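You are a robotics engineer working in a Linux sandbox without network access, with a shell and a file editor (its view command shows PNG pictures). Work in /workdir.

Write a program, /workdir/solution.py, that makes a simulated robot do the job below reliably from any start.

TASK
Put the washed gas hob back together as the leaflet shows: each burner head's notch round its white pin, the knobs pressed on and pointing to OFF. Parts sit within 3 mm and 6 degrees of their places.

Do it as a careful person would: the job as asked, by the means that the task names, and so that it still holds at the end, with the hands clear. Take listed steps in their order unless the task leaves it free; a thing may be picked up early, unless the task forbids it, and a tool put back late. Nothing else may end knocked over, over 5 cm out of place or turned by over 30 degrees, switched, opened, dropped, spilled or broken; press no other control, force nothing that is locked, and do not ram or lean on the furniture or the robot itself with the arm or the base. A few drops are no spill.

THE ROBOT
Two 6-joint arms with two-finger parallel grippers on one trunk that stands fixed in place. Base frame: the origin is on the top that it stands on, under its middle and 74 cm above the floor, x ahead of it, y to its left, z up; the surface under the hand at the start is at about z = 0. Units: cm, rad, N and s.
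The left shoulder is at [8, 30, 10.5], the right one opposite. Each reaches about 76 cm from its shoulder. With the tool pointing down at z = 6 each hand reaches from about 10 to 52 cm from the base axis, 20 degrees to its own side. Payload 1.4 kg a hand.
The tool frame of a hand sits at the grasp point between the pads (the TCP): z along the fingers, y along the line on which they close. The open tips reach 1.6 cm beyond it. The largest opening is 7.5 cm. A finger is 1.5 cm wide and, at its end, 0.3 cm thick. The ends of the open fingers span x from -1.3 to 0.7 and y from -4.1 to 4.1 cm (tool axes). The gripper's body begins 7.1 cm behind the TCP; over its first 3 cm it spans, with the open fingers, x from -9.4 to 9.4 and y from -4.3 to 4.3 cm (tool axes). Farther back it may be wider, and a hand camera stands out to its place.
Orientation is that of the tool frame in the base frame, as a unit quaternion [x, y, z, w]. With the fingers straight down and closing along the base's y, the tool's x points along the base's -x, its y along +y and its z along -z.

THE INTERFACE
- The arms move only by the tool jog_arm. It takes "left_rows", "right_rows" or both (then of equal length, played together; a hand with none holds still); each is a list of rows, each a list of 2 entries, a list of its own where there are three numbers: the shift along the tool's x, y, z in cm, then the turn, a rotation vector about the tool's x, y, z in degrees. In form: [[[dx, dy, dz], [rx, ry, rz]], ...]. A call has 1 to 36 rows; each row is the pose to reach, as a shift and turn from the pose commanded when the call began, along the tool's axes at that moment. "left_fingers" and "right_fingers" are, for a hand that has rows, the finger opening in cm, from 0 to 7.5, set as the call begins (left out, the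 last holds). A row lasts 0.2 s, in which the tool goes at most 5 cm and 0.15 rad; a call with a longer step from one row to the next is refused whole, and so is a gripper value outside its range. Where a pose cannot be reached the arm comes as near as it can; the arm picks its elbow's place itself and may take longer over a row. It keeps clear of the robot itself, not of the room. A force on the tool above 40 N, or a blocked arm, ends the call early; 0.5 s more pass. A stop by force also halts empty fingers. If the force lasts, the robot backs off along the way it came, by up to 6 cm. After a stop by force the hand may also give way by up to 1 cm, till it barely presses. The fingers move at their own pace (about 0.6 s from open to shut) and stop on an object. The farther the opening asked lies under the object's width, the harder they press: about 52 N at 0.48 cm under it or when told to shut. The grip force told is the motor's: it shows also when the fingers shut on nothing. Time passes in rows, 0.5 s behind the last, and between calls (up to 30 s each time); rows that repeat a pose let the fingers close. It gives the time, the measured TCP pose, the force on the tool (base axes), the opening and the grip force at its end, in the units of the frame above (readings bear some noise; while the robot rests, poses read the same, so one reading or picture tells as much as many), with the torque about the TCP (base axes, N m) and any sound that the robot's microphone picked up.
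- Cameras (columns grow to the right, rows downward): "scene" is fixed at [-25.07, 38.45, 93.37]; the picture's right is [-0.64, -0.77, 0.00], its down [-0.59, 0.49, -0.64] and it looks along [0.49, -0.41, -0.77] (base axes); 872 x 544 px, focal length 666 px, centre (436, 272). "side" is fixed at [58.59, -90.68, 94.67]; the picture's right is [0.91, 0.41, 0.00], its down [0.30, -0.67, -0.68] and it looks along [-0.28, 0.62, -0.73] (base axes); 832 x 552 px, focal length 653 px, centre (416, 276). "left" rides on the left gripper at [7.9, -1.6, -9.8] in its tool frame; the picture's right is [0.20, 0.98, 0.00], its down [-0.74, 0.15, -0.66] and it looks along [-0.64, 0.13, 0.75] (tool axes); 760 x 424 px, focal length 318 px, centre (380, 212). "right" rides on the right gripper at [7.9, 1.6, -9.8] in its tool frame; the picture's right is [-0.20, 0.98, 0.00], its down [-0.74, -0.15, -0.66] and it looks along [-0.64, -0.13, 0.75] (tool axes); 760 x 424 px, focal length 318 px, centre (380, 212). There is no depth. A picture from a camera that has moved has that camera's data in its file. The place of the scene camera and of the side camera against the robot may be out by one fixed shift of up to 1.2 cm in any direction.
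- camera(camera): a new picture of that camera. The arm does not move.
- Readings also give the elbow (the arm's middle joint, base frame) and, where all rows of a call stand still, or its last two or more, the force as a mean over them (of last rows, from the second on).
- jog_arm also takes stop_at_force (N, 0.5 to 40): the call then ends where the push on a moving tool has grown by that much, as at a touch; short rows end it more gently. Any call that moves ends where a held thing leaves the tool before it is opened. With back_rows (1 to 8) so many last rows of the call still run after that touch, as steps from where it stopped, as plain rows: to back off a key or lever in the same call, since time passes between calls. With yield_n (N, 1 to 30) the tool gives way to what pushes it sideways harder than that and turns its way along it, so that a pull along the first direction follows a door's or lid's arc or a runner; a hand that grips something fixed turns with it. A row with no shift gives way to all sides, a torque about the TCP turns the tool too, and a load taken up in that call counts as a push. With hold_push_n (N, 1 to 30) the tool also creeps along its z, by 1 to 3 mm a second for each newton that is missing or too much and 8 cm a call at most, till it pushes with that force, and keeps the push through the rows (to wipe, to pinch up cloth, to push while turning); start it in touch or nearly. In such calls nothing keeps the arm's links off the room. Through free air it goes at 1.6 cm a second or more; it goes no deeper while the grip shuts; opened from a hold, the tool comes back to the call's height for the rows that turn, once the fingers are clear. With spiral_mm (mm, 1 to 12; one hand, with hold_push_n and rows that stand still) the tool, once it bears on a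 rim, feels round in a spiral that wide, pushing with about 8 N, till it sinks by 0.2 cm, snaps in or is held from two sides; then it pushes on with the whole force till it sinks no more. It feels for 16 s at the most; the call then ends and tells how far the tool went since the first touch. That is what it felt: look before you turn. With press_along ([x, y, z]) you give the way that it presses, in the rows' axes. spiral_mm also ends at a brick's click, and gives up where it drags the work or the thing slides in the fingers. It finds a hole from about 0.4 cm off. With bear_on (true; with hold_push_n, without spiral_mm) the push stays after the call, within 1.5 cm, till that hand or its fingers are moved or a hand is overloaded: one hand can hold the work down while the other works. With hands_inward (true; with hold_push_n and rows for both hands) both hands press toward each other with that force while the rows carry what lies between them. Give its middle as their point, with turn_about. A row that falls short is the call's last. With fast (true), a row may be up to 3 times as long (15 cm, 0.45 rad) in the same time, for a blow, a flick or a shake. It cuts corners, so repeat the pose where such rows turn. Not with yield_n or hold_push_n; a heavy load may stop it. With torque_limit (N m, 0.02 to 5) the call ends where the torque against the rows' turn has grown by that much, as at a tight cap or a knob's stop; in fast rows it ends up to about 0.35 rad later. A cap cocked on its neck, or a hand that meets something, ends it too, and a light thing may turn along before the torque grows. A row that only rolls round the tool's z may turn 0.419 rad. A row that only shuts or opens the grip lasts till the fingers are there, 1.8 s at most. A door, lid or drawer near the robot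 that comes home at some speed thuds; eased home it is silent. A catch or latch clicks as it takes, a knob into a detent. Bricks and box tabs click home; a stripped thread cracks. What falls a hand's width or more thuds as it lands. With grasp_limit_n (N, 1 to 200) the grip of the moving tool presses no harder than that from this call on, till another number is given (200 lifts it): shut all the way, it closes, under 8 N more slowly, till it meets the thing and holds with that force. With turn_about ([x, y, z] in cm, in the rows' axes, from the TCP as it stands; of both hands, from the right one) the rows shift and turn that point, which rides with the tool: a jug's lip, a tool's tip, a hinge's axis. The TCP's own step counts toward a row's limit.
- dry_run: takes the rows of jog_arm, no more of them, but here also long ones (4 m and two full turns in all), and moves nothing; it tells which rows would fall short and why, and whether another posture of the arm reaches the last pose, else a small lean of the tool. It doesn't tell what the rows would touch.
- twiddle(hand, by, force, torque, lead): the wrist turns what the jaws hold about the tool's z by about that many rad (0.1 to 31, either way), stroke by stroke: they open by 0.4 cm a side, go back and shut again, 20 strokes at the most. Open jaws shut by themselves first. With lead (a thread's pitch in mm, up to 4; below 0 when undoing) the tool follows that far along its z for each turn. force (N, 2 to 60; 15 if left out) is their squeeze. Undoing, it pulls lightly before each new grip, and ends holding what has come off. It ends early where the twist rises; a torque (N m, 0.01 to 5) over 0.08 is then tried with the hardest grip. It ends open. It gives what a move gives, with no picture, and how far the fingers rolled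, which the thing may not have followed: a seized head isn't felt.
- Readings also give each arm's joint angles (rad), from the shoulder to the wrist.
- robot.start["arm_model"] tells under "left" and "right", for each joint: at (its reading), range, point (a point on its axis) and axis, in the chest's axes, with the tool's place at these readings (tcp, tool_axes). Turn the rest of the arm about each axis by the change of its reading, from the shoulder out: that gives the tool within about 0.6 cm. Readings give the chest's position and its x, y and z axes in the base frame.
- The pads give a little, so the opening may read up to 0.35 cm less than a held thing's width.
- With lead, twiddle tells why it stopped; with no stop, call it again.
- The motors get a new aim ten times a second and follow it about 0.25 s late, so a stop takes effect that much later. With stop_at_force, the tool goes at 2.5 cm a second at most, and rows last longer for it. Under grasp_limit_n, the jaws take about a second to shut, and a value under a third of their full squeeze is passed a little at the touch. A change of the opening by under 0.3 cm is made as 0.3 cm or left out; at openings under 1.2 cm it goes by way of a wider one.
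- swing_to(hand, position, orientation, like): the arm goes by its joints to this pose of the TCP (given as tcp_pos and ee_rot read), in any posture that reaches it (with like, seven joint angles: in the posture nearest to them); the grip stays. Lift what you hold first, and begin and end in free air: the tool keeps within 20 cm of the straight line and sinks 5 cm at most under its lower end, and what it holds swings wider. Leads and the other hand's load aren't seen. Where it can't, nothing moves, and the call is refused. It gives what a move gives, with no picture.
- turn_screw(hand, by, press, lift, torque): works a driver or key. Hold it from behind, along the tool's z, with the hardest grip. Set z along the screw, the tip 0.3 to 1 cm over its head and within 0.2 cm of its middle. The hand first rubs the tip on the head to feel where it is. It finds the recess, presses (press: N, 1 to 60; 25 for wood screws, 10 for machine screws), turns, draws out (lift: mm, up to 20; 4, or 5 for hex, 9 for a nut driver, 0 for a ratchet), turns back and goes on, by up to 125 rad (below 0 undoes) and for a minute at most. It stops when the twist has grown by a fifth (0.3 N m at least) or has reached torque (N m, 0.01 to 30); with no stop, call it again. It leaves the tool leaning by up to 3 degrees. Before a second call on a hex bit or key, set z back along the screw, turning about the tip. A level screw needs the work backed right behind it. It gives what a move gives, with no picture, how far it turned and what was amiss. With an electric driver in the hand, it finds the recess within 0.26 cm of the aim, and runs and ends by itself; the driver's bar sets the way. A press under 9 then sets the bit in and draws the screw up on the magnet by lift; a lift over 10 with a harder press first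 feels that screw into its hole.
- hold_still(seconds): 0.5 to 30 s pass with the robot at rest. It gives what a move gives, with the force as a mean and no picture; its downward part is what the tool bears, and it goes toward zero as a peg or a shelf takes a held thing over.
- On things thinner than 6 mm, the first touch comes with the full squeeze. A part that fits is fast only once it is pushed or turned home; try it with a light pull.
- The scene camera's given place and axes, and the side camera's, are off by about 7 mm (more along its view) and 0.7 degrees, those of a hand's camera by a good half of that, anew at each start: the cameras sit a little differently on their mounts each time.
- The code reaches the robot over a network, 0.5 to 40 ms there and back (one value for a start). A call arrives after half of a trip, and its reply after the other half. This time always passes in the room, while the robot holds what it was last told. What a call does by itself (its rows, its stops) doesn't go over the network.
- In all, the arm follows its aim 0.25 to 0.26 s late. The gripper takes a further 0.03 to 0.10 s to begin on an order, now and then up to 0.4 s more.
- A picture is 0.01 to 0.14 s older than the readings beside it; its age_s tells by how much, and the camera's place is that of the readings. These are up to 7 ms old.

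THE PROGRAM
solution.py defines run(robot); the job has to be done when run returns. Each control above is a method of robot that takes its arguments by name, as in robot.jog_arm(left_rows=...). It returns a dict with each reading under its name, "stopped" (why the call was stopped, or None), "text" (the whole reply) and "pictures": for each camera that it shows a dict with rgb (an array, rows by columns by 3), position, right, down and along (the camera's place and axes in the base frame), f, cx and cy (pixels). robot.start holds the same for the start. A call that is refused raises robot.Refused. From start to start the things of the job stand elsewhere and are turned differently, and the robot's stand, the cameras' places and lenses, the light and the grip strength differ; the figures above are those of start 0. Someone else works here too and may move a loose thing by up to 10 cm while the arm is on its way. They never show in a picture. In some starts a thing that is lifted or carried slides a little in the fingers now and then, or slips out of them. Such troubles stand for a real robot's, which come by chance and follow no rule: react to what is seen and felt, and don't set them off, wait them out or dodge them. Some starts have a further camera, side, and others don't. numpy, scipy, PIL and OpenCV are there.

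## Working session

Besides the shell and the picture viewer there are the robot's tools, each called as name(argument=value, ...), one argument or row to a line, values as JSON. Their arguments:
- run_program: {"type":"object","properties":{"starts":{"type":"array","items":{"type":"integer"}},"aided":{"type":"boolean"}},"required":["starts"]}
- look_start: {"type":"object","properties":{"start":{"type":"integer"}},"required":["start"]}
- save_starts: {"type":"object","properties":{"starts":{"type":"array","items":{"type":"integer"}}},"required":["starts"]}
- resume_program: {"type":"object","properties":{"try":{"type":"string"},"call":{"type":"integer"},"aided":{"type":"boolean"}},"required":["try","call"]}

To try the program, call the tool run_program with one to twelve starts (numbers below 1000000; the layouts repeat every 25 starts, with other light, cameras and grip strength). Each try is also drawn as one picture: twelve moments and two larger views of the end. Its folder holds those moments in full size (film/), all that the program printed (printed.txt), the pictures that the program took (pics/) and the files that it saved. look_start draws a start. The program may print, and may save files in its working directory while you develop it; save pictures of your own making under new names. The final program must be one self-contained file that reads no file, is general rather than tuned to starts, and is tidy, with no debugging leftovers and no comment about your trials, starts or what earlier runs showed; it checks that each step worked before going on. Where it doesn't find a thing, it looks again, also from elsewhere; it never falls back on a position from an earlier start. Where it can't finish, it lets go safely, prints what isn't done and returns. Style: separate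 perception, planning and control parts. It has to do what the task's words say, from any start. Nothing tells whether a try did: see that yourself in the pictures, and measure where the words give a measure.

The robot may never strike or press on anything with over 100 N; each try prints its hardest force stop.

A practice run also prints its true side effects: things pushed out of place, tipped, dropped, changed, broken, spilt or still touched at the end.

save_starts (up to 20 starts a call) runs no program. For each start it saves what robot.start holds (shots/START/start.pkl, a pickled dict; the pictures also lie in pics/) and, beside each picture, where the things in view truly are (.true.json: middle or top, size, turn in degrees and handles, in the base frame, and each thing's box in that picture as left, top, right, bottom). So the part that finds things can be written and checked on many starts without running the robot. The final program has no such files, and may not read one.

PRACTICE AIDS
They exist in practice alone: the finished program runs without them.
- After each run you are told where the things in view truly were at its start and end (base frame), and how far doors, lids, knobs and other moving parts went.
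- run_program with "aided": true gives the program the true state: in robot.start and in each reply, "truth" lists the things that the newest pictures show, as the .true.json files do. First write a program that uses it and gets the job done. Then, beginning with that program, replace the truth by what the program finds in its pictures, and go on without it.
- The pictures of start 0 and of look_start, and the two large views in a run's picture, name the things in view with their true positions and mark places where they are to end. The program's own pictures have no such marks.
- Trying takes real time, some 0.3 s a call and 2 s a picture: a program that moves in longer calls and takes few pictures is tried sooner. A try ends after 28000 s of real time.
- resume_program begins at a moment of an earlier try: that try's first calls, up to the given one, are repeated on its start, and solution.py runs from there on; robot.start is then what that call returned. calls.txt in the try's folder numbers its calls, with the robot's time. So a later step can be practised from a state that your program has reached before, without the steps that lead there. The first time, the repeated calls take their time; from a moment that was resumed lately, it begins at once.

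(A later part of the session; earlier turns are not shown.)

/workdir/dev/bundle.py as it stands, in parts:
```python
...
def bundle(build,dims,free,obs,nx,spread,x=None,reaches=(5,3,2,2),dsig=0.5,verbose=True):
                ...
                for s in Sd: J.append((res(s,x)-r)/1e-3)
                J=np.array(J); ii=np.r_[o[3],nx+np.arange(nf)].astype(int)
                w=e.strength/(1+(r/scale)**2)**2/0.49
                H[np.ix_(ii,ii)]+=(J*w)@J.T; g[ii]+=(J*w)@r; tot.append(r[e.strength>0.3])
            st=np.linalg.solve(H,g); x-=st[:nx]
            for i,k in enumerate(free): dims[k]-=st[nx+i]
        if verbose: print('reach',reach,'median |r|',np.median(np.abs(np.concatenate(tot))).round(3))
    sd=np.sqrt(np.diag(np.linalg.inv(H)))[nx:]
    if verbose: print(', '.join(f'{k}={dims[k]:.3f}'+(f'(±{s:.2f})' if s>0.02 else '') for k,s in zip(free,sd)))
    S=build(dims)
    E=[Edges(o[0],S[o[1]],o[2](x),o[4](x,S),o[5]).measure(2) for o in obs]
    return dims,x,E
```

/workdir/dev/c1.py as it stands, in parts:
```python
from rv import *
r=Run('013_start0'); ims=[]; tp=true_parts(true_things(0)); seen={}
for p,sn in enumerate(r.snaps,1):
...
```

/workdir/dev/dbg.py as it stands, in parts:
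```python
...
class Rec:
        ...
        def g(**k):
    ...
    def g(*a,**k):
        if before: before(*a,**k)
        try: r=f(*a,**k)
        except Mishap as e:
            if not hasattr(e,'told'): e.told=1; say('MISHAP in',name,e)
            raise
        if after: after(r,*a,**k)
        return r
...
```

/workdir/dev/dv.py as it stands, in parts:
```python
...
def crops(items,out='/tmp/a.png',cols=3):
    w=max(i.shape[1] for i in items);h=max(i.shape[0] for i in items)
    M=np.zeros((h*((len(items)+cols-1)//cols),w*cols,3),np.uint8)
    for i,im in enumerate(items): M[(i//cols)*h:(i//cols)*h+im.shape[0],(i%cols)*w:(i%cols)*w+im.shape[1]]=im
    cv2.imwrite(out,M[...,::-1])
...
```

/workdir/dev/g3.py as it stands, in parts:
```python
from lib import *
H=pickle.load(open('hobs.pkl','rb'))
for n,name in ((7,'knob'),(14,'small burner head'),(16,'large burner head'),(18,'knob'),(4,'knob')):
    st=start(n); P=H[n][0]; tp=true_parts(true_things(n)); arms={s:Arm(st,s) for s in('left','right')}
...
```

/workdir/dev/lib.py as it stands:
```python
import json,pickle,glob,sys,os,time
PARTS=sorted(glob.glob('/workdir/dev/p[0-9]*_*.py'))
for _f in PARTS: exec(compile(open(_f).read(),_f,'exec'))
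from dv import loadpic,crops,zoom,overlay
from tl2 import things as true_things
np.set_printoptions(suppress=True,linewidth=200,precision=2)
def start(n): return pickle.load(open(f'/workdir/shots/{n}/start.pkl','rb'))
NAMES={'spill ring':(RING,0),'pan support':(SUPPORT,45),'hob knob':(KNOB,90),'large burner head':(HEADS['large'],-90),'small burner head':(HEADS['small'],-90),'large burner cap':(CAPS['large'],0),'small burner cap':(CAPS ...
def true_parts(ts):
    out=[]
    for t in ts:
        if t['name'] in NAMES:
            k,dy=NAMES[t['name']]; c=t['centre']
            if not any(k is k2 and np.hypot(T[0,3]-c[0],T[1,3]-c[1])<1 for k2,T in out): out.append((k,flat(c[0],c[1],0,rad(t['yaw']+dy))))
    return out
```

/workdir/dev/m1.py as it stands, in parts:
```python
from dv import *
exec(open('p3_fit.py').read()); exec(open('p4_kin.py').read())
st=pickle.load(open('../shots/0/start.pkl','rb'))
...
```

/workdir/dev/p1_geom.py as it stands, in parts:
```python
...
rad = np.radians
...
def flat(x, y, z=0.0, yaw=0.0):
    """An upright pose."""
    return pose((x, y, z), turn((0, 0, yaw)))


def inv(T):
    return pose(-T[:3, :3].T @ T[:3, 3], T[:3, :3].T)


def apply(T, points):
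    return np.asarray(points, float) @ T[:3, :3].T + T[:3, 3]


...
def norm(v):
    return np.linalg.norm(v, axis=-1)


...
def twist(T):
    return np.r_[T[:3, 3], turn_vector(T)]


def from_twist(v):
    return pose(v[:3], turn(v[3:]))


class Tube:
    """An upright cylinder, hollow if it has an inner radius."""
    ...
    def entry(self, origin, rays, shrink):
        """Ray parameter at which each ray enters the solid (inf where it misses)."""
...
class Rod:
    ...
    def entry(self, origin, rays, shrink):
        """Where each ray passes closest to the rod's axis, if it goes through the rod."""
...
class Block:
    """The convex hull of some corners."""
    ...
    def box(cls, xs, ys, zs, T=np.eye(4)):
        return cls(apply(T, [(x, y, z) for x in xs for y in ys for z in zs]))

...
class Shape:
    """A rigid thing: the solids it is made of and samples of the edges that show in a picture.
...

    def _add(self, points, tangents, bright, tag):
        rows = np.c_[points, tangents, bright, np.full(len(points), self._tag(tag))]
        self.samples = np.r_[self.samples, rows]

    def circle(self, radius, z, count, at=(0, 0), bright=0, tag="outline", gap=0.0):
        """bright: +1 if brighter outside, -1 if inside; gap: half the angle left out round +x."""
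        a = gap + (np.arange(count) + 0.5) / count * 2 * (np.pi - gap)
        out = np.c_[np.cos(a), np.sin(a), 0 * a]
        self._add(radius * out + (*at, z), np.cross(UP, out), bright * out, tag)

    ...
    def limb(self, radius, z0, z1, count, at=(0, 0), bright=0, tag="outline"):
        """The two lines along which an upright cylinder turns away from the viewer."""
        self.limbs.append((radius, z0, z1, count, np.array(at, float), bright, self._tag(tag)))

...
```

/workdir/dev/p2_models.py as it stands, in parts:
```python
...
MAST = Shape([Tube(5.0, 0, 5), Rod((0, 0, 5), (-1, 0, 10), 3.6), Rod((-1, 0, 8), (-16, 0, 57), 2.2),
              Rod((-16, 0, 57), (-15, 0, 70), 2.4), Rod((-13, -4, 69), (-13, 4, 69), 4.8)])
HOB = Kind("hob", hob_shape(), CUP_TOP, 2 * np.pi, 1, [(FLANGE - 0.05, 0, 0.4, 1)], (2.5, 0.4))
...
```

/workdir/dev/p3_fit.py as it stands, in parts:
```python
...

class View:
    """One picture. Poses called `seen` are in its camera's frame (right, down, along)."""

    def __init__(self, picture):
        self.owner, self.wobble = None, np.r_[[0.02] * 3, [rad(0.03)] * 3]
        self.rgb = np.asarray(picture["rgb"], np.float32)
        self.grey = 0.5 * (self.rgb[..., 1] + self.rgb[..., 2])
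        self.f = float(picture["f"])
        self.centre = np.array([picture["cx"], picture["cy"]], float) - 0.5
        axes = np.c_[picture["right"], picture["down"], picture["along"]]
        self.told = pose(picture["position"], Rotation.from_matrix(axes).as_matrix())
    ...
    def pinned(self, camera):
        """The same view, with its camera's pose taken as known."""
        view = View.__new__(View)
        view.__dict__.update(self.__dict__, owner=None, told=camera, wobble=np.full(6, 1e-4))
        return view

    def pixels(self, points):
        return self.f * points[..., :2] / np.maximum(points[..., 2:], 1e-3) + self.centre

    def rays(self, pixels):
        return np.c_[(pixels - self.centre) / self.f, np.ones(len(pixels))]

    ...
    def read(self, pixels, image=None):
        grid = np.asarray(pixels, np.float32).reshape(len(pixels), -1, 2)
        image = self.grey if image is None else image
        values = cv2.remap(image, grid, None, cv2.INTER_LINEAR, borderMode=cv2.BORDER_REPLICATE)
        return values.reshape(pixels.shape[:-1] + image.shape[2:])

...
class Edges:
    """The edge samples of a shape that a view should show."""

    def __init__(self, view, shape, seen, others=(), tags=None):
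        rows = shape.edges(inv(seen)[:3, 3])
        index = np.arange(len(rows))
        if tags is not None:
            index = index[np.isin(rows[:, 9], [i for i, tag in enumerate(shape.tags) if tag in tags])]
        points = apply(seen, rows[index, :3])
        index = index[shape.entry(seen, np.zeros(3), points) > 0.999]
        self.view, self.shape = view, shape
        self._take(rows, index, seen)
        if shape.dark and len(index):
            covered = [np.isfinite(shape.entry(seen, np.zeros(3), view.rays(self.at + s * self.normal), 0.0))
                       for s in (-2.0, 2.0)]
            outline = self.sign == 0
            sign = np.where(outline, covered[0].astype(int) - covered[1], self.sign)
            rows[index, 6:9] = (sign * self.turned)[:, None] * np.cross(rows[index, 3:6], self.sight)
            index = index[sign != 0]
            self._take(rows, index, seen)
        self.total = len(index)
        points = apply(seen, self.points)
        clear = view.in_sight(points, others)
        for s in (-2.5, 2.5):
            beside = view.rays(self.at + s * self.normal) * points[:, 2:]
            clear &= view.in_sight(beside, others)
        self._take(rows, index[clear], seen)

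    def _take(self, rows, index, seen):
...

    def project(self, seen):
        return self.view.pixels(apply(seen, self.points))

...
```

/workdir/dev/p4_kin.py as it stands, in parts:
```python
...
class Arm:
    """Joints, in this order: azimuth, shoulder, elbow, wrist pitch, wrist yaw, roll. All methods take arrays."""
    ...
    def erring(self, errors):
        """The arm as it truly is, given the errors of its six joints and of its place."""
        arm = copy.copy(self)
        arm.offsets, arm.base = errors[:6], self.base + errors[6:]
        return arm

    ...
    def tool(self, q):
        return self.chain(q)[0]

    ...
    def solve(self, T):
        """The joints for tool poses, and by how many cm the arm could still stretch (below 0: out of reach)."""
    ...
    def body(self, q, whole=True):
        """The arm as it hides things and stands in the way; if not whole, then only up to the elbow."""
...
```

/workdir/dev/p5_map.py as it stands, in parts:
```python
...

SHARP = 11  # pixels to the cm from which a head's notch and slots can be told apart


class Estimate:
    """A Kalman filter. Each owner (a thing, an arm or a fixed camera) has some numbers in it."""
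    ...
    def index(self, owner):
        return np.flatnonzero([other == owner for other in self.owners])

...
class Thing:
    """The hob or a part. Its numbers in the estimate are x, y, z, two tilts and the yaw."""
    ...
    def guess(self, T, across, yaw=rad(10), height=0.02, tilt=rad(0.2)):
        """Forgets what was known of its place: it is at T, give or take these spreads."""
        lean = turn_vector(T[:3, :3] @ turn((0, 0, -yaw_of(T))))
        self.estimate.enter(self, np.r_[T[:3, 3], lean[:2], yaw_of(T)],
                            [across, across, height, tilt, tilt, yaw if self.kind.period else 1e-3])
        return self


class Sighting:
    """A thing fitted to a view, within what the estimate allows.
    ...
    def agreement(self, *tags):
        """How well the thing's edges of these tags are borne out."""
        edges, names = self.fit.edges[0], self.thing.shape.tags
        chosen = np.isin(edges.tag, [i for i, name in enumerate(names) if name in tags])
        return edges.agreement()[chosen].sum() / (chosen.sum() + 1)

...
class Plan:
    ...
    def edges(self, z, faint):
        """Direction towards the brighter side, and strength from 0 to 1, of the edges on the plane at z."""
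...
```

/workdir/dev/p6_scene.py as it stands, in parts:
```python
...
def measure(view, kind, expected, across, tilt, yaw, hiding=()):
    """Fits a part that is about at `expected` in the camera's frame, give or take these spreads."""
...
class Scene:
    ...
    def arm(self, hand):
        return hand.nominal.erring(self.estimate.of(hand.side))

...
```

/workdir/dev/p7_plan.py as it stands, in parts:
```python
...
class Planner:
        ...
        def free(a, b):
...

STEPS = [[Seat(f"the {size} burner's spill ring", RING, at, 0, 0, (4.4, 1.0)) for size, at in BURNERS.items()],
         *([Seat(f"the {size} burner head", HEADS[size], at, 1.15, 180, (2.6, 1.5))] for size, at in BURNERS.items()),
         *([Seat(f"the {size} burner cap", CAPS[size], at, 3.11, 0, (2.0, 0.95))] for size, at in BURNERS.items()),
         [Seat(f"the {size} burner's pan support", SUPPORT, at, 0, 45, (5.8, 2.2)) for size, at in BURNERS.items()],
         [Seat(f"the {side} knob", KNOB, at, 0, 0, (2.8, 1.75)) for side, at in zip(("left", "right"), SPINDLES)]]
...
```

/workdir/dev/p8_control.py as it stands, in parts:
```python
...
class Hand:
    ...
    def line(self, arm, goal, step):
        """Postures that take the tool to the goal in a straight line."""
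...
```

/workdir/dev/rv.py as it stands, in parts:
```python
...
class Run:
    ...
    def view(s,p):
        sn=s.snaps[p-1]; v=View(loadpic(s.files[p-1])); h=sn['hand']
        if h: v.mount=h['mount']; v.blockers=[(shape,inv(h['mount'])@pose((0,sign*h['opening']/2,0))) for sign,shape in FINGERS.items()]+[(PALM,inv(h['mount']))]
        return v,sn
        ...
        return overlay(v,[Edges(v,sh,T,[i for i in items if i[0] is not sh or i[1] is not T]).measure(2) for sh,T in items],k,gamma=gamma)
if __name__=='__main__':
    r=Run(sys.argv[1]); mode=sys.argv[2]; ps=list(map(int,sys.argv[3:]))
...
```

View /tmp/a.png

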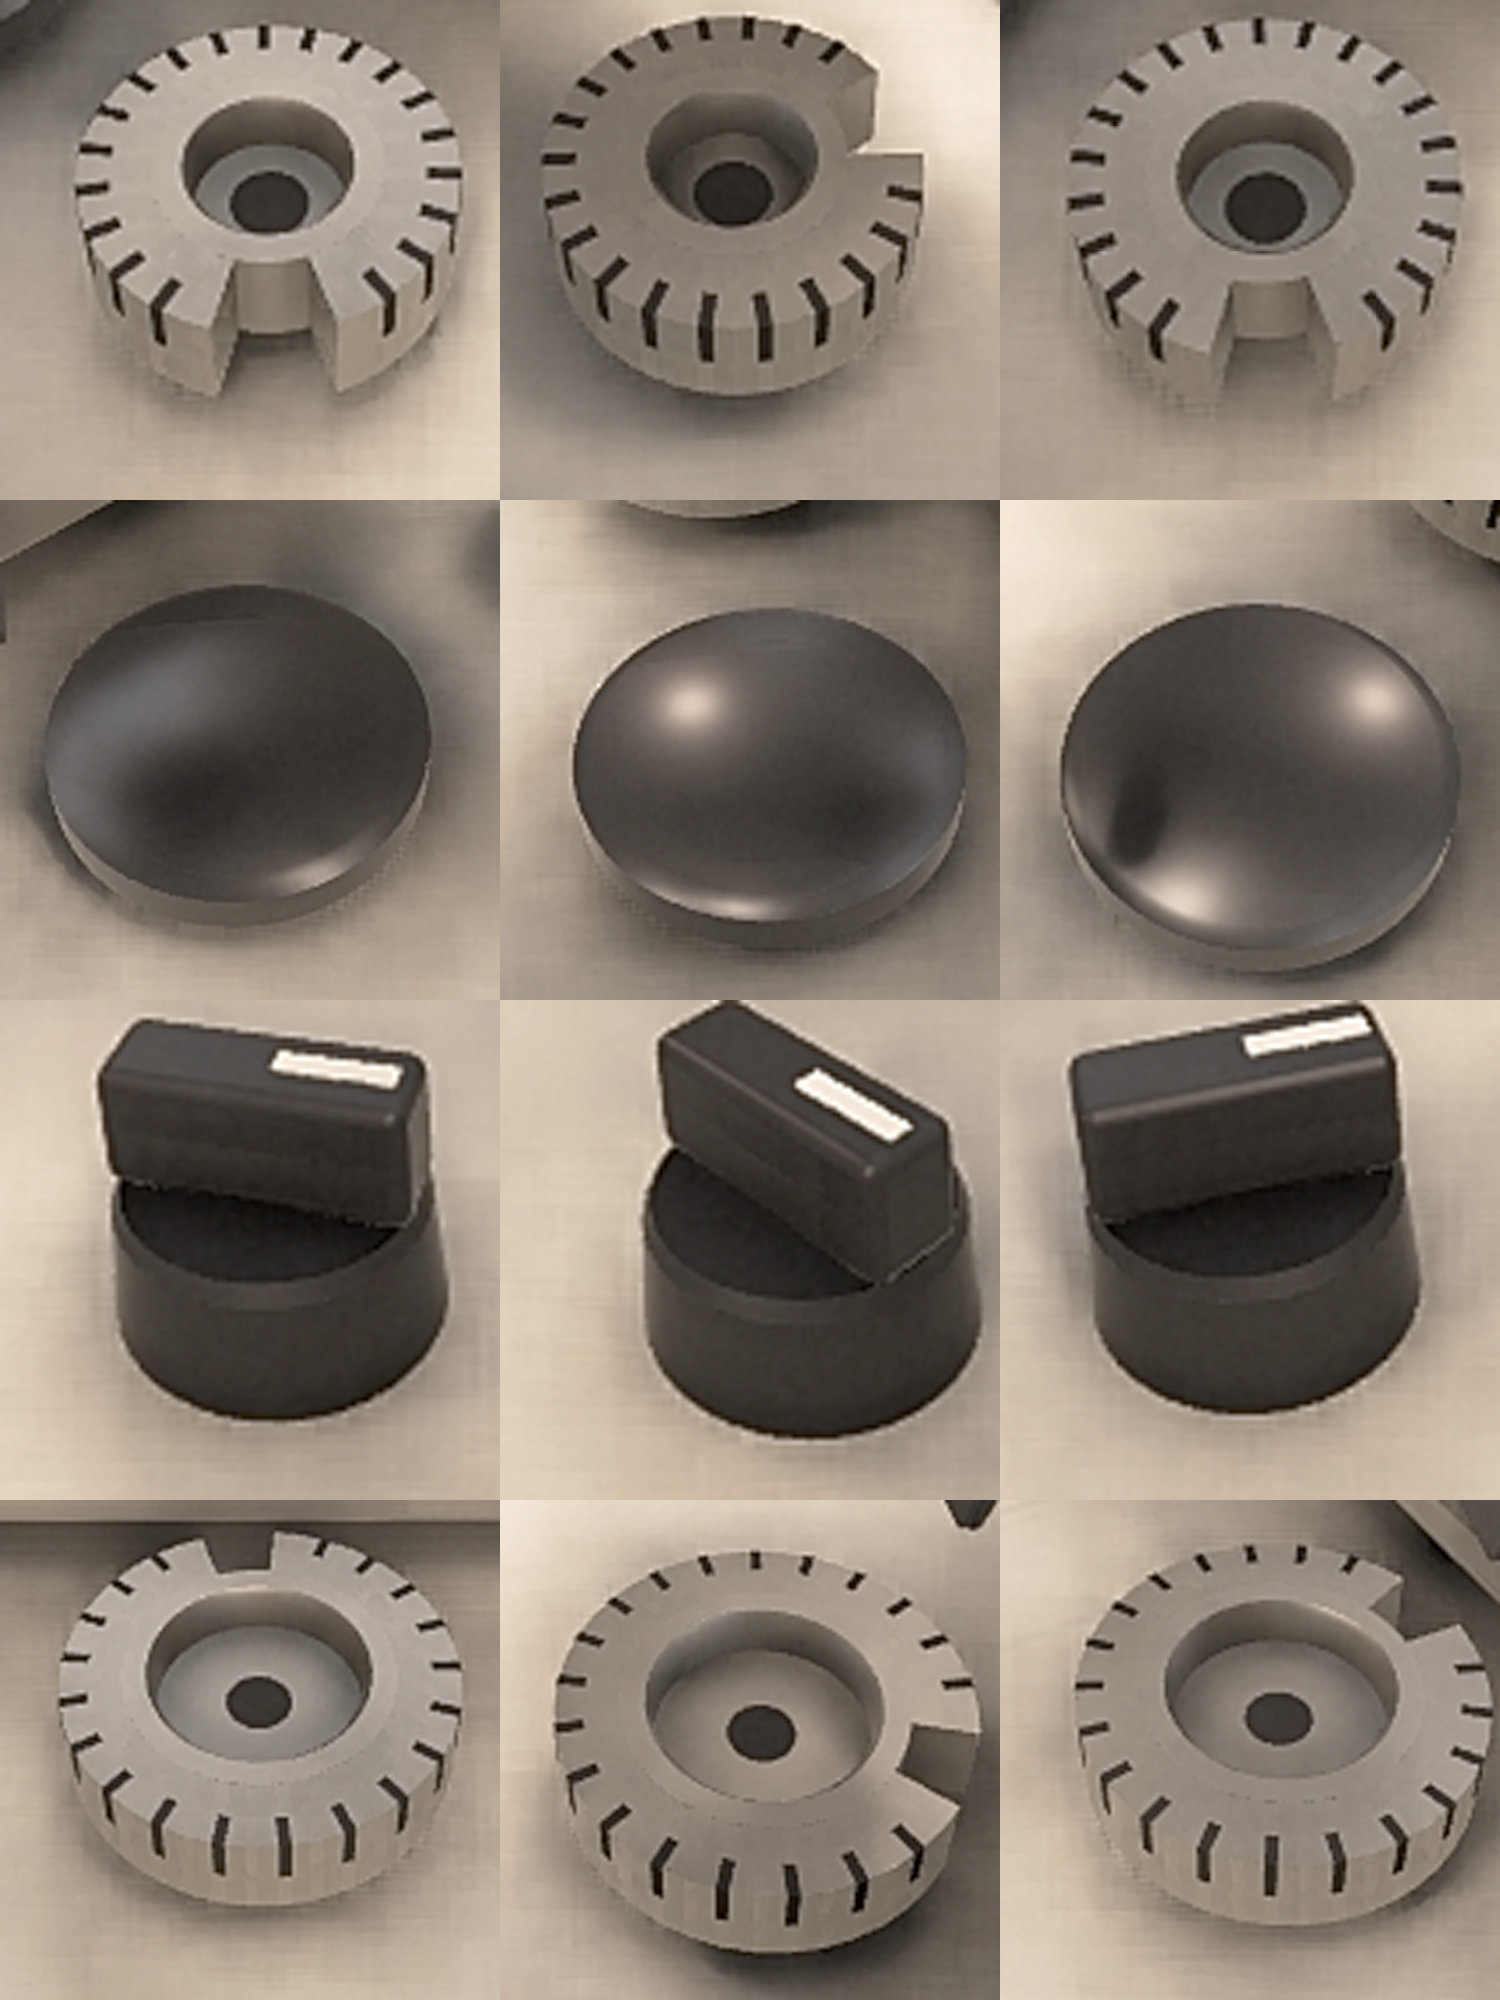

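```bash
cd /workdir/dev; cat > c2.py <<'EOF'
from rv import *
D=dict(hx=12.3,hy=18.7,hz=-.05,bx=3.78,by=9.52,fl=3.15,flz=0.,fl2=3.03,flz2=.4,cup=2.3,oL=1.95,iL=1.41,pL=2.49,oS=1.345,iS=.815,pS=1.88,pr=.255,sx=-8.54,sy=6.01,sr=.28,d1y=3.,d1x=0.,d1r=.42,d2x=-2.17,d2y=1.925,d2r=.23,
 r_b=5.9,r_bz=0.02,r_t=5.9,r_tz=1.76,r_h=3.16,r_h0=0.02,r_h1=.2,r_i=5.66,r_l=5.9,
 s_in=6.12,s_out=6.92,s_post=6.24,s_tip=2.06,s_half=.365,s_under=4.95,s_top=5.98,s_end=6.88,s_z=.98,s_z0=0.,s_ph=.365,s_pe=6.88,
 k_r0=1.78,k_r1=1.68,k_z1=1.5,k_len=1.6,k_half=.46,k_top=2.92,k_m0=.15,k_m1=1.465,k_mw=.185,k_mz=2.95,k_l=1.75,k_vl=1.6,k_vh=.46,
 cL=2.9,cS=2.3,c_b=.6,c_rim=1.25,cLb=2.9,cSb=2.3,
 hL=2.91,hS=2.3,h_b=1.15,h_rim=2.45,h_top=2.58,reL=1.63,reS=1.02,h_fl=1.76,h_dot=.47,h_dz=1.77,h_sw=.07,h_sz=2.5,h_so=0.,nL=12.,nS=16.5,fL=29.4,fS=33.3,n_in=.89,n_z=2.56,nL2=12.,nS2=16.5)
def hob_(d):
    shape=Shape(); hx,hy=d['hx'],d['hy']; shape.solids=HOB.shape.solids
    for s in (1,-1):
        shape.line((s*hx,.5-hy,d['hz']),(s*hx,hy-.5,d['hz']),36); shape.line((.5-hx,s*hy,d['hz']),(hx-.5,s*hy,d['hz']),24)
    shape.solids=[Block.box((.1-hx,hx-.1),(.1-hy,hy-.1),(-5,-.1))]
    for s,c in ((1,'L'),(-1,'S')):
        at=(d['bx'],s*d['by']); pin=(at[0]-d['p'+c],at[1]); o,i=d['o'+c],d['i'+c]
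        shape.solids+=[Tube(d['fl'],0,.28,at=at),Tube(d['fl2'],0,d['flz2'],at=at),Tube(o,0,d['cup'],i,at),Tube(d['pr'],0,2.9,at=pin)]
        shape.circle(d['fl'],d['flz'],36,at); shape.circle(d['fl2'],d['flz2'],36,at); shape.circle(o,d['cup'],28,at); shape.circle(i,d['cup'],28,at,bright=1)
        shape.limb(o,.4,2.3,5,at); shape.limb(d['pr'],.4,2.8,6,pin)
        at=(d['sx'],s*d['sy']); shape.solids.append(Tube(d['sr'],0,1.28,at=at)); shape.limb(d['sr'],.1,1.2,7,at,1); shape.circle(d['sr'],0,8,at,1)
        shape.circle(d['d1r'],.01,14,(at[0]+d['d1x'],at[1]+d['d1y']),1); shape.circle(d['d2r'],.01,14,(at[0]+d['d2x'],at[1]+d['d2y']),1)
    return shape
def ring_(d):
    shape=Shape(dark=True); shape.solids+=[Tube(min(d['r_b'],d['r_t']),d['r_bz'],d['r_tz'],d['r_i']),Tube(5.8,d['r_h0'],d['r_h1'],d['r_h'])]
    for r,z,n in ((d['r_b'],d['r_bz'],64),(d['r_t'],d['r_tz'],64),(d['r_h'],d['r_h0'],44),(d['r_h'],d['r_h1'],44),(d['r_i'],d['r_tz'],44)): shape.circle(r,z,n)
    shape.limb(d['r_l'],.2,1.6,3); return shape
def support_(d):
    shape=Shape(dark=True); inner,outer,post,tip,half,under,top,end,zz,z0,ph,pe=(d['s_'+k] for k in 'in out post tip half under top end z z0 ph pe'.split())
    shape.solids.append(Tube(outer,z0,zz,inner))
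    for r in (inner,outer):
        for z in (z0,zz): shape.circle(r,z,56)
    for k in range(4):
        T=flat(0,0,0,k*np.pi/2); shape.solids+=[Block.box((tip,end),(-half,half),(under,top),T),Block.box((post,pe),(-ph,ph),(0,under+.1),T)]
        for s in (-1,1):
            for a,b,n,y in (((tip,top),(end,top),7,half),((tip,under),(post,under),6,half),((tip,under),(tip,top),1,half),((pe,1),(pe,under),6,ph),((post,1),(post,under),6,ph)): shape.line((a[0],s*y,a[1]),(b[0],s*y,b[1]),n,T=T)
        for x,z in ((tip,under),(tip,top),(end,top)): shape.line((x,-half,z),(x,half,z),1,T=T)
    return shape
def knob_(d):
    shape=Shape(dark=True); L,h,top,z1=d['k_len'],d['k_half'],d['k_top'],d['k_z1']
    shape.solids+=[Tube(d['k_r0'],0,.2),Tube(d['k_r1'],0,z1),Block.box((-L,L),(-h,h),(z1,top))]
    shape.circle(d['k_r0'],0,40); shape.circle(d['k_r1'],z1,40); shape.limb(d['k_l'],.1,1.3,4); z=d['k_mz']
    for s in (1,-1):
        shape.line((.2-L,s*h,top),(L-.2,s*h,top),10); shape.line((s*L,.15-h,top),(s*L,h-.15,top),3)
        for t in (1,-1): shape.line((s*d['k_vl'],t*d['k_vh'],1.9),(s*d['k_vl'],t*d['k_vh'],2.75),4)
        shape.line((d['k_m0'],s*d['k_mw'],z),(d['k_m1'],s*d['k_mw'],z),6,(0,-s,0)); x=d['k_m1' if s<0 else 'k_m0']; shape.line((x,-.18,z),(x,.18,z),2,(s,0,0))
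    return shape
def cap_(d,c):
    shape=Shape(); r=d['c'+c]; shape.solids+=[Tube(min(r,d['c'+c+'b']),d['c_b'],d['c_rim'])]
    shape.circle(r,d['c_b'],56); shape.circle(r,d['c_rim'],56); return shape
def head_(d,c):
    shape=Shape(); R,re,notch=d['h'+c],d['re'+c],rad(d['n'+c]); slots=np.linspace(rad(d['f'+c]),2*np.pi-rad(d['f'+c]),19)
    shape.solids+=[Tube(R,d['h_b'],d['h_rim'],re),Tube(re+.4,d['h_b'],d['h_top'],re),Tube(R,d['h_b'],d['h_fl'])]
    shape.circle(R,d['h_b'],40,gap=notch); shape.limb(R,1.2,2.3,4); shape.circle(re,d['h_top'],28); shape.circle(re,d['h_fl'],28); shape.circle(d['h_dot'],d['h_dz'],14,bright=1)
    for a in (slots[1:]+slots[:-1])/2: shape.line((R,-.15,d['h_rim']),(R,.15,d['h_rim']),2,T=flat(0,0,0,a))
    for s in (1,-1):
        for a in slots:
            shape.line((R-.3,s*d['h_sw'],d['h_sz']),(R-.05,s*d['h_sw'],d['h_sz']),1,(0,s,0),T=flat(0,0,0,a))
            shape.line((R+d['h_so'],s*d['h_sw'],2.0),(R+d['h_so'],s*d['h_sw'],2.3),1,(0,s,0),T=flat(0,0,0,a))
        a,b=s*rad(d['n'+c+'2']),s*notch
        shape.line(((R-.8)*np.cos(a),(R-.8)*np.sin(a),d['n_z']),((R-.05)*np.cos(b),(R-.05)*np.sin(b),d['h_rim']),4)
    shape.line((R-d['n_in'],-.3,d['n_z']),(R-d['n_in'],.3,d['n_z']),4); return shape
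BUILD={'hob':hob_,'spill ring':ring_,'pan support':support_,'knob':knob_,'large burner cap':lambda d:cap_(d,'L'),'small burner cap':lambda d:cap_(d,'S'),'large burner head':lambda d:head_(d,'L'),'small burner head':lambda d:head_(d,'S')}
def uses(name):
    class Spy(dict):
        def __getitem__(s,k): u.add(k); return dict.__getitem__(s,k)
    u=set(); BUILD[name](Spy(D)); return sorted(u)
if __name__=='__main__':
    H=pickle.load(open('hobs.pkl','rb')); obs=[]; x=[]; sp=[]
    def new(spread): i=np.arange(len(sp),len(sp)+len(spread)); sp.extend(spread); x.extend([0.]*len(spread)); return i
    for name,n in (('013_start0',0),('013_start2',2)):
        r=Run(name); st=start(n); things=[(HOB,H[n][0],new([.2,.2,.02,1e-4,1e-4,.003]))]+[(k,T,new([.035,.035,1e-4,1e-4,1e-4,.008])) for k,T in true_parts(true_things(n))]
        arms={s:(Arm(st,s),new(np.r_[rad([.6,.8,.8,3,2.5,2.5]),1.2,1,.4])) for s in('left','right')}; done=set()
        for p,sn in list(enumerate(r.snaps,1))[::-1]:
            if not sn['hand'] or p<8: continue
            v,_=r.view(p); h=sn['hand']; arm,ia=arms[sn['name']]
            if sn['name'] not in done:
                done.add(sn['name']); e=h['errors'].copy(); e[6:8]+=(H[n][0]-sn['hob'])[:2,3]
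                for i,val in zip(ia,e): x[i]=val
            iw=new([.1]*3+[rad(.3)]*3)
            cam=lambda x,arm=arm,ia=ia,iw=iw,h=h: arm.erring(x[ia]).tool(h['q'])@h['mount']@from_twist(x[iw])
            C=cam(np.array(x)); W=inv(C)
            near=[t for t in things if (t[0] is HOB or norm((W@t[1])[:3,3])<38 and (W@t[1])[2,3]>3)]
            near=[t for t in near if len(Edges(v,t[0].shape,W@t[1],[(u[0].shape,W@u[1]) for u in things if u is not t]).at)>25]
            if not near: continue
            v.blockers+=[(MAST,W)]+[(a.body(h['q'] if s==sn['name'] else np.array([rad(40)*(1 if s=='left' else -1),-.7,.62,1.35,0,0]),s!=sn['name']),W) for s,(a,_) in arms.items()]
            t0=min(near,key=lambda t:norm((W@t[1])[:3,3]))
            pv=v.pinned(C); pv.wobble=np.array([.3]*3+[rad(.7)]*3)
            s=Sighting(pv,Thing(Estimate(),t0[0]).guess(t0[1],.01,.002),[(t[0].shape,inv(t0[1])@t[1]) for t in near if t is not t0])
            w=twist(W@t0[1]@inv(s.seen)); print(p,t0[0].name,len(near),'%.2f'%s.score,w)
            if s.score<.5: continue
            for i,val in zip(iw,w): x[i]=val
            for t in near:
                obs.append((v,t[0].name,lambda x,t=t,cam=cam:inv(cam(x))@t[1]@from_twist(x[t[2]]),np.r_[ia,iw,t[2]],[(u[0].shape,inv(cam(np.array(x)))@u[1]) for u in things if u is not t]))
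    x=np.array(x); sp=np.array(sp); nx=len(x); dims=dict(D); free=list(D); U={n:uses(n) for n in BUILD}; ds=np.array([3 if k in('nL','nS','fL','fS','nL2','nS2') else .25 for k in free])
    for reach in (6,4,3,3,2,2,2):
        S={n:b(dims) for n,b in BUILD.items()}; E=[Edges(o[0],S[o[1]],o[2](x),o[4]).measure(reach) for o in obs]
        for scale in (reach/2,reach/3):
            S={n:b(dims) for n,b in BUILD.items()}; Sd={n:[b({**dims,k:dims[k]+1e-3}) for k in U[n]] for n,b in BUILD.items()}
            Hh=np.diag(1/np.r_[sp,ds]**2); g=Hh@np.r_[x,[dims[k]-D[k] for k in free]]; tot={}
            for o,e in zip(obs,E):
                if not len(e.at): continue
                T=o[2](x); eye=inv(T)[:3,3]; P=S[o[1]].edges(eye)[e.index,:3]
                res=lambda P,T:((o[0].pixels(apply(T,P))-e.found)*e.normal).sum(1)
                r0=res(P,T); J=[]
                for i in o[3]:
                    xx=x.copy(); xx[i]+=1e-5; J.append((res(P,o[2](xx))-r0)/1e-5)
                J+=[(res(s.edges(eye)[e.index,:3],T)-r0)/1e-3 for s in Sd[o[1]]]
                J=np.array(J); ii=np.r_[o[3],[nx+free.index(k) for k in U[o[1]]]]; w=e.strength/(1+(r0/scale)**2)**2/.49
                Hh[np.ix_(ii,ii)]+=(J*w)@J.T; g[ii]+=(J*w)@r0; tot.setdefault(o[1],[]).append(e.agreement())
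            st=np.linalg.solve(Hh,g); x=x-st[:nx]
            for i,k in enumerate(free): dims[k]-=st[nx+i]
        print(reach,{n:round(np.concatenate(v).mean(),2).item() for n,v in tot.items()},flush=True)
    sd=np.sqrt(np.diag(np.linalg.inv(Hh)))[nx:]
    print(', '.join(f'{k}={dims[k]:.3f}'+(f'(±{s:.2f})' if s>0.015 else '') for k,s in zip(free,sd)))
    pickle.dump(dims,open('dims2.pkl','wb'))
EOF
timeout 550 python3 c2.py > /tmp/c2.txt 2>&1; awk 'NR%6==0' /tmp/c2.txt | head -16; tail -8 /tmp/c2.txt
```

```text
57 hob 3 0.79 [ 0.09  0.06  0.1   0.   -0.01 -0.01]
51 hob 3 0.76 [ 0.02  0.22  0.27  0.01 -0.   -0.01]
45 knob 6 0.81 [-0.11 -0.12  0.08 -0.   -0.    0.  ]
39 small burner cap 2 0.80 [-0.25 -0.05  0.03 -0.01  0.02  0.  ]
33 spill ring 2 0.83 [-0.33  0.03 -0.29  0.01  0.01 -0.  ]
27 pan support 1 0.88 [-0.1   0.21 -0.18  0.    0.   -0.  ]
21 large burner head 5 0.79 [-0.15  0.02  0.07  0.    0.    0.  ]
15 hob 1 0.82 [-0.11 -0.05 -0.03  0.    0.    0.  ]
9 large burner head 2 0.83 [-0.13  0.08  0.07  0.    0.01  0.  ]
36 large burner cap 1 0.59 [ 0.02  0.    0.29 -0.01  0.    0.  ]
30 spill ring 2 0.79 [-0.29  0.33  0.16  0.01  0.   -0.  ]
24 pan support 2 0.76 [ 0.29  0.2   0.37 -0.01 -0.01 -0.  ]
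18 large burner head 2 0.78 [ 0.14 -0.08  0.61  0.01 -0.    0.01]
12 spill ring 4 0.67 [ 0.26 -0.08 -0.35 -0.    0.    0.  ]
4 {'hob': 0.8, 'spill ring': 0.8, 'small burner head': 0.87, 'knob': 0.92, 'large burner head': 0.87, 'large burner cap': 0.77, 'pan support': 0.91, 'small burner cap': 0.73}
hx=12.304, hy=18.793, hz=-0.171, bx=3.620, by=9.504, fl=3.047, flz=-0.079, fl2=3.045, flz2=0.411, cup=2.312, oL=1.943, iL=1.429, pL=2.482, oS=1.345, iS=0.827, pS=1.882, pr=0.246, sx=-8.698, sy=6.000, sr=0.291, d1y=2.868, d1x=0.205, d1r=0.419, d2x=-2.140, d2y=1.929, d2r=0.237, r_b=5.865, r_bz=-0.038, r_t=5.812, r_tz=1.749, r_h=3.085, r_h0=0.061, r_h1=0.061, r_i=5.811, r_l=5.858, s_in=6.154, s_out=6.900, s_post=6.188, s_tip=2.045, s_half=0.366, s_under=5.046, s_top=6.139, s_end=6.880, s_z=1.193, s_z0=0.044, s_ph=0.371, s_pe=6.883, k_r0=1.788, k_r1=1.692, k_z1=1.291, k_len=1.619, k_half=0.567, k_top=2.798, k_m0=0.173, k_m1=1.469, k_mw=0.164, k_mz=2.916, k_l=1.711, k_vl=1.632, k_vh=0.451(±0.03), cL=2.899, cS=2.298, c_b=0.665, c_rim=1.319, cLb=2.900(±0.25), cSb=2.300(±0.25), hL=2.899, hS=2.300, h_b=1.170, h_rim=2.567, h_top=2.573, reL=1.638, reS=1.036, h_fl=1.658, h_dot=0.487, h_dz=1.800, h_sw=0.080, h_sz=2.576, h_so=0.009, nL=11.938(±0.16), nS=17.230(±0.21), fL=28.902(±0.07), fS=33.694(±0.09), n_in=0.902, n_z=2.573, nL2=11.924(±0.22), nS2=17.258(±0.30)
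6 {'hob': 0.66, 'spill ring': 0.73, 'small burner head': 0.72, 'knob': 0.77, 'large burner head': 0.72, 'large burner cap': 0.62, 'pan support': 0.79, 'small burner cap': 0.7}
4 {'hob': 0.8, 'spill ring': 0.8, 'small burner head': 0.87, 'knob': 0.92, 'large burner head': 0.87, 'large burner cap': 0.77, 'pan support': 0.91, 'small burner cap': 0.73}
3 {'hob': 0.84, 'spill ring': 0.84, 'small burner head': 0.88, 'knob': 0.92, 'large burner head': 0.88, 'large burner cap': 0.81, 'pan support': 0.91, 'small burner cap': 0.77}
3 {'hob': 0.84, 'spill ring': 0.84, 'small burner head': 0.88, 'knob': 0.93, 'large burner head': 0.89, 'large burner cap': 0.83, 'pan support': 0.91, 'small burner cap': 0.79}
2 {'hob': 0.87, 'spill ring': 0.86, 'small burner head': 0.89, 'knob': 0.93, 'large burner head': 0.89, 'large burner cap': 0.87, 'pan support': 0.91, 'small burner cap': 0.85}
2 {'hob': 0.87, 'spill ring': 0.86, 'small burner head': 0.89, 'knob': 0.93, 'large burner head': 0.89, 'large burner cap': 0.87, 'pan support': 0.91, 'small burner cap': 0.86}
2 {'hob': 0.86, 'spill ring': 0.86, 'small burner head': 0.89, 'knob': 0.93, 'large burner head': 0.89, 'large burner cap': 0.87, 'pan support': 0.91, 'small burner cap': 0.86}
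hx=12.304, hy=18.793, hz=-0.171, bx=3.620, by=9.504, fl=3.047, flz=-0.079, fl2=3.045, flz2=0.411, cup=2.312, oL=1.943, iL=1.429, pL=2.482, oS=1.345, iS=0.827, pS=1.882, pr=0.246, sx=-8.698, sy=6.000, sr=0.291, d1y=2.868, d1x=0.205, d1r=0.419, d2x=-2.140, d2y=1.929, d2r=0.237, r_b=5.865, r_bz=-0.038, r_t=5.812, r_tz=1.749, r_h=3.085, r_h0=0.061, r_h1=0.061, r_i=5.811, r_l=5.858, s_in=6.154, s_out=6.900, s_post=6.188, s_tip=2.045, s_half=0.366, s_under=5.046, s_top=6.139, s_end=6.880, s_z=1.193, s_z0=0.044, s_ph=0.371, s_pe=6.883, k_r0=1.788, k_r1=1.692, k_z1=1.291, k_len=1.619, k_half=0.567, k_top=2.798, k_m0=0.173, k_m1=1.469, k_mw=0.164, k_mz=2.916, k_l=1.711, k_vl=1.632, k_vh=0.451(±0.03), cL=2.899, cS=2.298, c_b=0.665, c_rim=1.319, cLb=2.900(±0.25), cSb=2.300(±0.25), hL=2.899, hS=2.300, h_b=1.170, h_rim=2.567, h_top=2.573, reL=1.638, reS=1.036, h_fl=1.658, h_dot=0.487, h_dz=1.800, h_sw=0.080, h_sz=2.576, h_so=0.009, nL=11.938(±0.16), nS=17.230(±0.21), fL=28.902(±0.07), fS=33.694(±0.09), n_in=0.902, n_z=2.573, nL2=11.924(±0.22), nS2=17.258(±0.30)
```

```bash
cd /workdir/dev; cat > c1b.py <<'EOF'
from rv import *
r=Run('012'); a=r.view(21)[0].rgb.astype(np.uint8); b=r.view(13)[0].rgb.astype(np.uint8)
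r2=Run('013_start0'); c=r2.view(len(r2.snaps)-1)[0].rgb.astype(np.uint8); d=r2.view(len(r2.snaps)-13)[0].rgb.astype(np.uint8)
f=lambda im:(255*(im[::-1,::-1]/255.)**.7).astype(np.uint8)
crops([f(a),f(b),f(c),f(d)],cols=2)
EOF
python3 c1b.py
```

```text
(no output)
```

View /tmp/a.png

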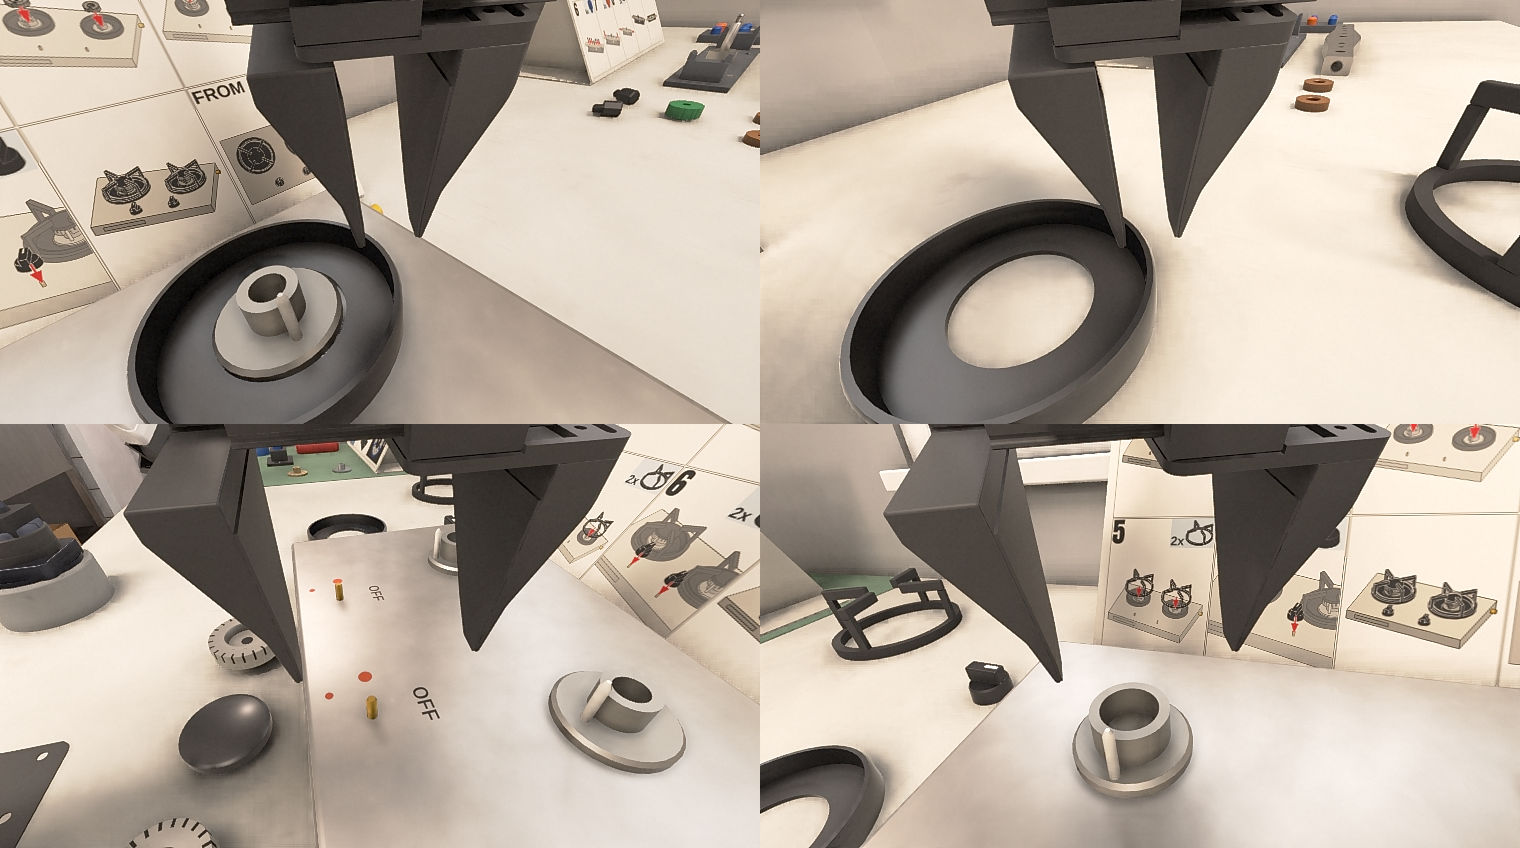

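```bash
cd /workdir/dev; python3 - <<'EOF'
s=open('p3_fit.py').read()
old=s[s.index("        if shape.dark and len(index):"):s.index("        self.total = len(index)")]
new='''        if len(index):
            covered = [np.isfinite(shape.entry(seen, np.zeros(3), view.rays(self.at + s * self.normal), 0.0))
                       for s in (-2.0, 2.0)]
            outward = covered[0].astype(int) - covered[1]
            sharp = view.f >= SHARP * apply(seen, self.points)[:, 2]
            if shape.dark:
                sign = np.where(self.sign == 0, outward, self.sign)
                rows[index, 6:9] = (sign * self.turned)[:, None] * np.cross(rows[index, 3:6], self.sight)
                index = index[(sign != 0) | sharp & self.tagged("rim")]
            else:
                index = index[(outward != 0) | ~(sharp & self.tagged("rounded"))]
            self._take(rows, index, seen)
'''
s=s.replace(old,new)
s=s.replace('''    """The edge samples of a shape that a view should show."""
''','''    """The edge samples of a shape that a view should show.

    Of a dark shape only the outline counts, and from close by its "rim" too. From close by, a "rounded" edge
    counts only as an outline.
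    """
''')
s=s.replace('''    def project(self, seen):''','''    def tagged(self, *tags):
        return np.isin(self.tag, self.shape.numbers(tags))

    def project(self, seen):''')
s=s.replace("[i for i, tag in enumerate(shape.tags) if tag in tags])]","shape.numbers(tags))]")
s=s.replace('''

class View:''','''
SHARP = 11  # pixels to the cm from which fine details, such as a head's notch and slots, can be told apart


class View:''',1)
open('p3_fit.py','w').write(s)
s=open('p5_map.py').read()
s=s.replace("SHARP = 11  # pixels to the cm from which a head's notch and slots can be told apart\n\n","")
s=s.replace('''        edges, names = self.fit.edges[0], self.thing.shape.tags
        chosen = np.isin(edges.tag, [i for i, name in enumerate(names) if name in tags])
''','''        edges = self.fit.edges[0]
        chosen = edges.tagged(*tags)
''')
open('p5_map.py','w').write(s)
s=open('p1_geom.py').read()
s=s.replace('''    def _add(self, points''','''    def numbers(self, tags):
        return [i for i, tag in enumerate(self.tags) if tag in tags]

    def _add(self, points''')
open('p1_geom.py','w').write(s)
s=open('c2.py').read()
s=s.replace("def hob_(d):","D.update(pickle.load(open('dims2a.pkl','rb'))); D.update(hx=12.38,hy=18.88,hz=-.12,fl=3.1,flz=0.,fl2=3.1,flz2=.33,fl3=2.95,flz3=.48,r_h=3.18,r_b=5.9,r_t=5.8,r_tz=1.78,r_h1=.2,k_half=.5,k_top=2.88)\ndef hob_(d):")
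s=s.replace("hy-.5,d['hz']),36)","hy-.5,d['hz']),36,tag='rounded')").replace("s*hy,d['hz']),24)","s*hy,d['hz']),24,tag='rounded')").replace("Block.box((.1-hx,hx-.1),(.1-hy,hy-.1),(-5,-.1))","Block.box((-hx,hx),(-hy,hy),(-5,d['hz']))")
s=s.replace("Tube(d['fl'],0,.28,at=at),Tube(d['fl2'],0,d['flz2'],at=at)","Tube(d['fl'],0,d['flz2'],at=at),Tube(d['fl3'],0,d['flz3'],at=at)").replace("shape.circle(d['fl'],d['flz'],36,at); shape.circle(d['fl2'],d['flz2'],36,at);","shape.circle(d['fl'],0,36,at); shape.circle(d['fl'],d['flz2'],36,at); shape.circle(d['fl3'],d['flz3'],36,at);")
a=s.index("def ring_(d):"); b=s.index("def support_")
s=s[:a]+'''def ring_(d):
    shape=Shape(dark=True); shape.solids+=[Tube(d['r_t'],0,d['r_tz'],5.6),Tube(d['r_b'],0,d['r_h1'],d['r_h'])]
    for r,z,n in ((d['r_b'],0,64),(d['r_t'],d['r_tz'],64),(d['r_h'],0,44),(d['r_h'],d['r_h1'],44)): shape.circle(r,z,n)
    shape.limb(d['r_l'],.2,1.6,3); return shape
'''+s[b:]
s=s.replace("shape=Shape(); r=d['c'+c]; shape.solids+=[Tube(min(r,d['c'+c+'b']),d['c_b'],d['c_rim'])]","shape=Shape(dark=True); r=d['c'+c]; shape.solids+=[Tube(r,d['c_b'],d['c_rim'])]").replace("shape.circle(r,d['c_rim'],56); return","shape.circle(r,d['c_rim'],56,tag='rim'); return")
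s=s.replace("shape.line((.2-L,s*h,top),(L-.2,s*h,top),10)","shape.line((.2-L,s*h,top),(L-.2,s*h,top),10)").replace("for reach in (6,4,3,3,2,2,2)","for reach in (5,3,2,2,2)")
open('c2.py','w').write(s)
EOF
cp dims2.pkl dims2a.pkl; timeout 550 python3 c2.py > /tmp/c2.txt 2>&1; tail -2 /tmp/c2.txt
```

```text
2 {'hob': 0.88, 'spill ring': 0.82, 'small burner head': 0.89, 'knob': 0.92, 'large burner head': 0.89, 'large burner cap': 0.72, 'pan support': 0.91, 'small burner cap': 0.78}
hx=12.338, hy=18.848, hz=-0.158, bx=3.577, by=9.502, fl=3.054, flz=0.000(±0.25), fl2=3.100(±0.25), flz2=0.458, cup=2.356, oL=1.944, iL=1.430, pL=2.481, oS=1.345, iS=0.827, pS=1.880, pr=0.246, sx=-8.728, sy=6.003, sr=0.290, d1y=2.872, d1x=0.215, d1r=0.419, d2x=-2.132, d2y=1.932, d2r=0.236, r_b=5.922, r_bz=-0.038(±0.25), r_t=5.819, r_tz=1.721, r_h=3.108, r_h0=0.061(±0.25), r_h1=0.010, r_i=5.811(±0.25), r_l=5.870, s_in=6.154, s_out=6.900, s_post=6.189, s_tip=2.045, s_half=0.365, s_under=5.030, s_top=6.124, s_end=6.882, s_z=1.178, s_z0=0.029, s_ph=0.372, s_pe=6.883, k_r0=1.795, k_r1=1.693, k_z1=1.271, k_len=1.614, k_half=0.564, k_top=2.787, k_m0=0.174, k_m1=1.469, k_mw=0.164, k_mz=2.901, k_l=1.710, k_vl=1.637, k_vh=0.439(±0.02), cL=2.896, cS=2.302, c_b=0.635, c_rim=1.292, cLb=2.900(±0.25), cSb=2.300(±0.25), hL=2.899, hS=2.299, h_b=1.142, h_rim=2.540, h_top=2.545, reL=1.638, reS=1.035, h_fl=1.631, h_dot=0.487, h_dz=1.773, h_sw=0.080, h_sz=2.549, h_so=0.010, nL=11.941(±0.16), nS=17.260(±0.21), fL=28.903(±0.07), fS=33.675(±0.09), n_in=0.902, n_z=2.547, nL2=11.913(±0.22), nS2=17.258(±0.31), fl3=3.046, flz3=0.455
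```

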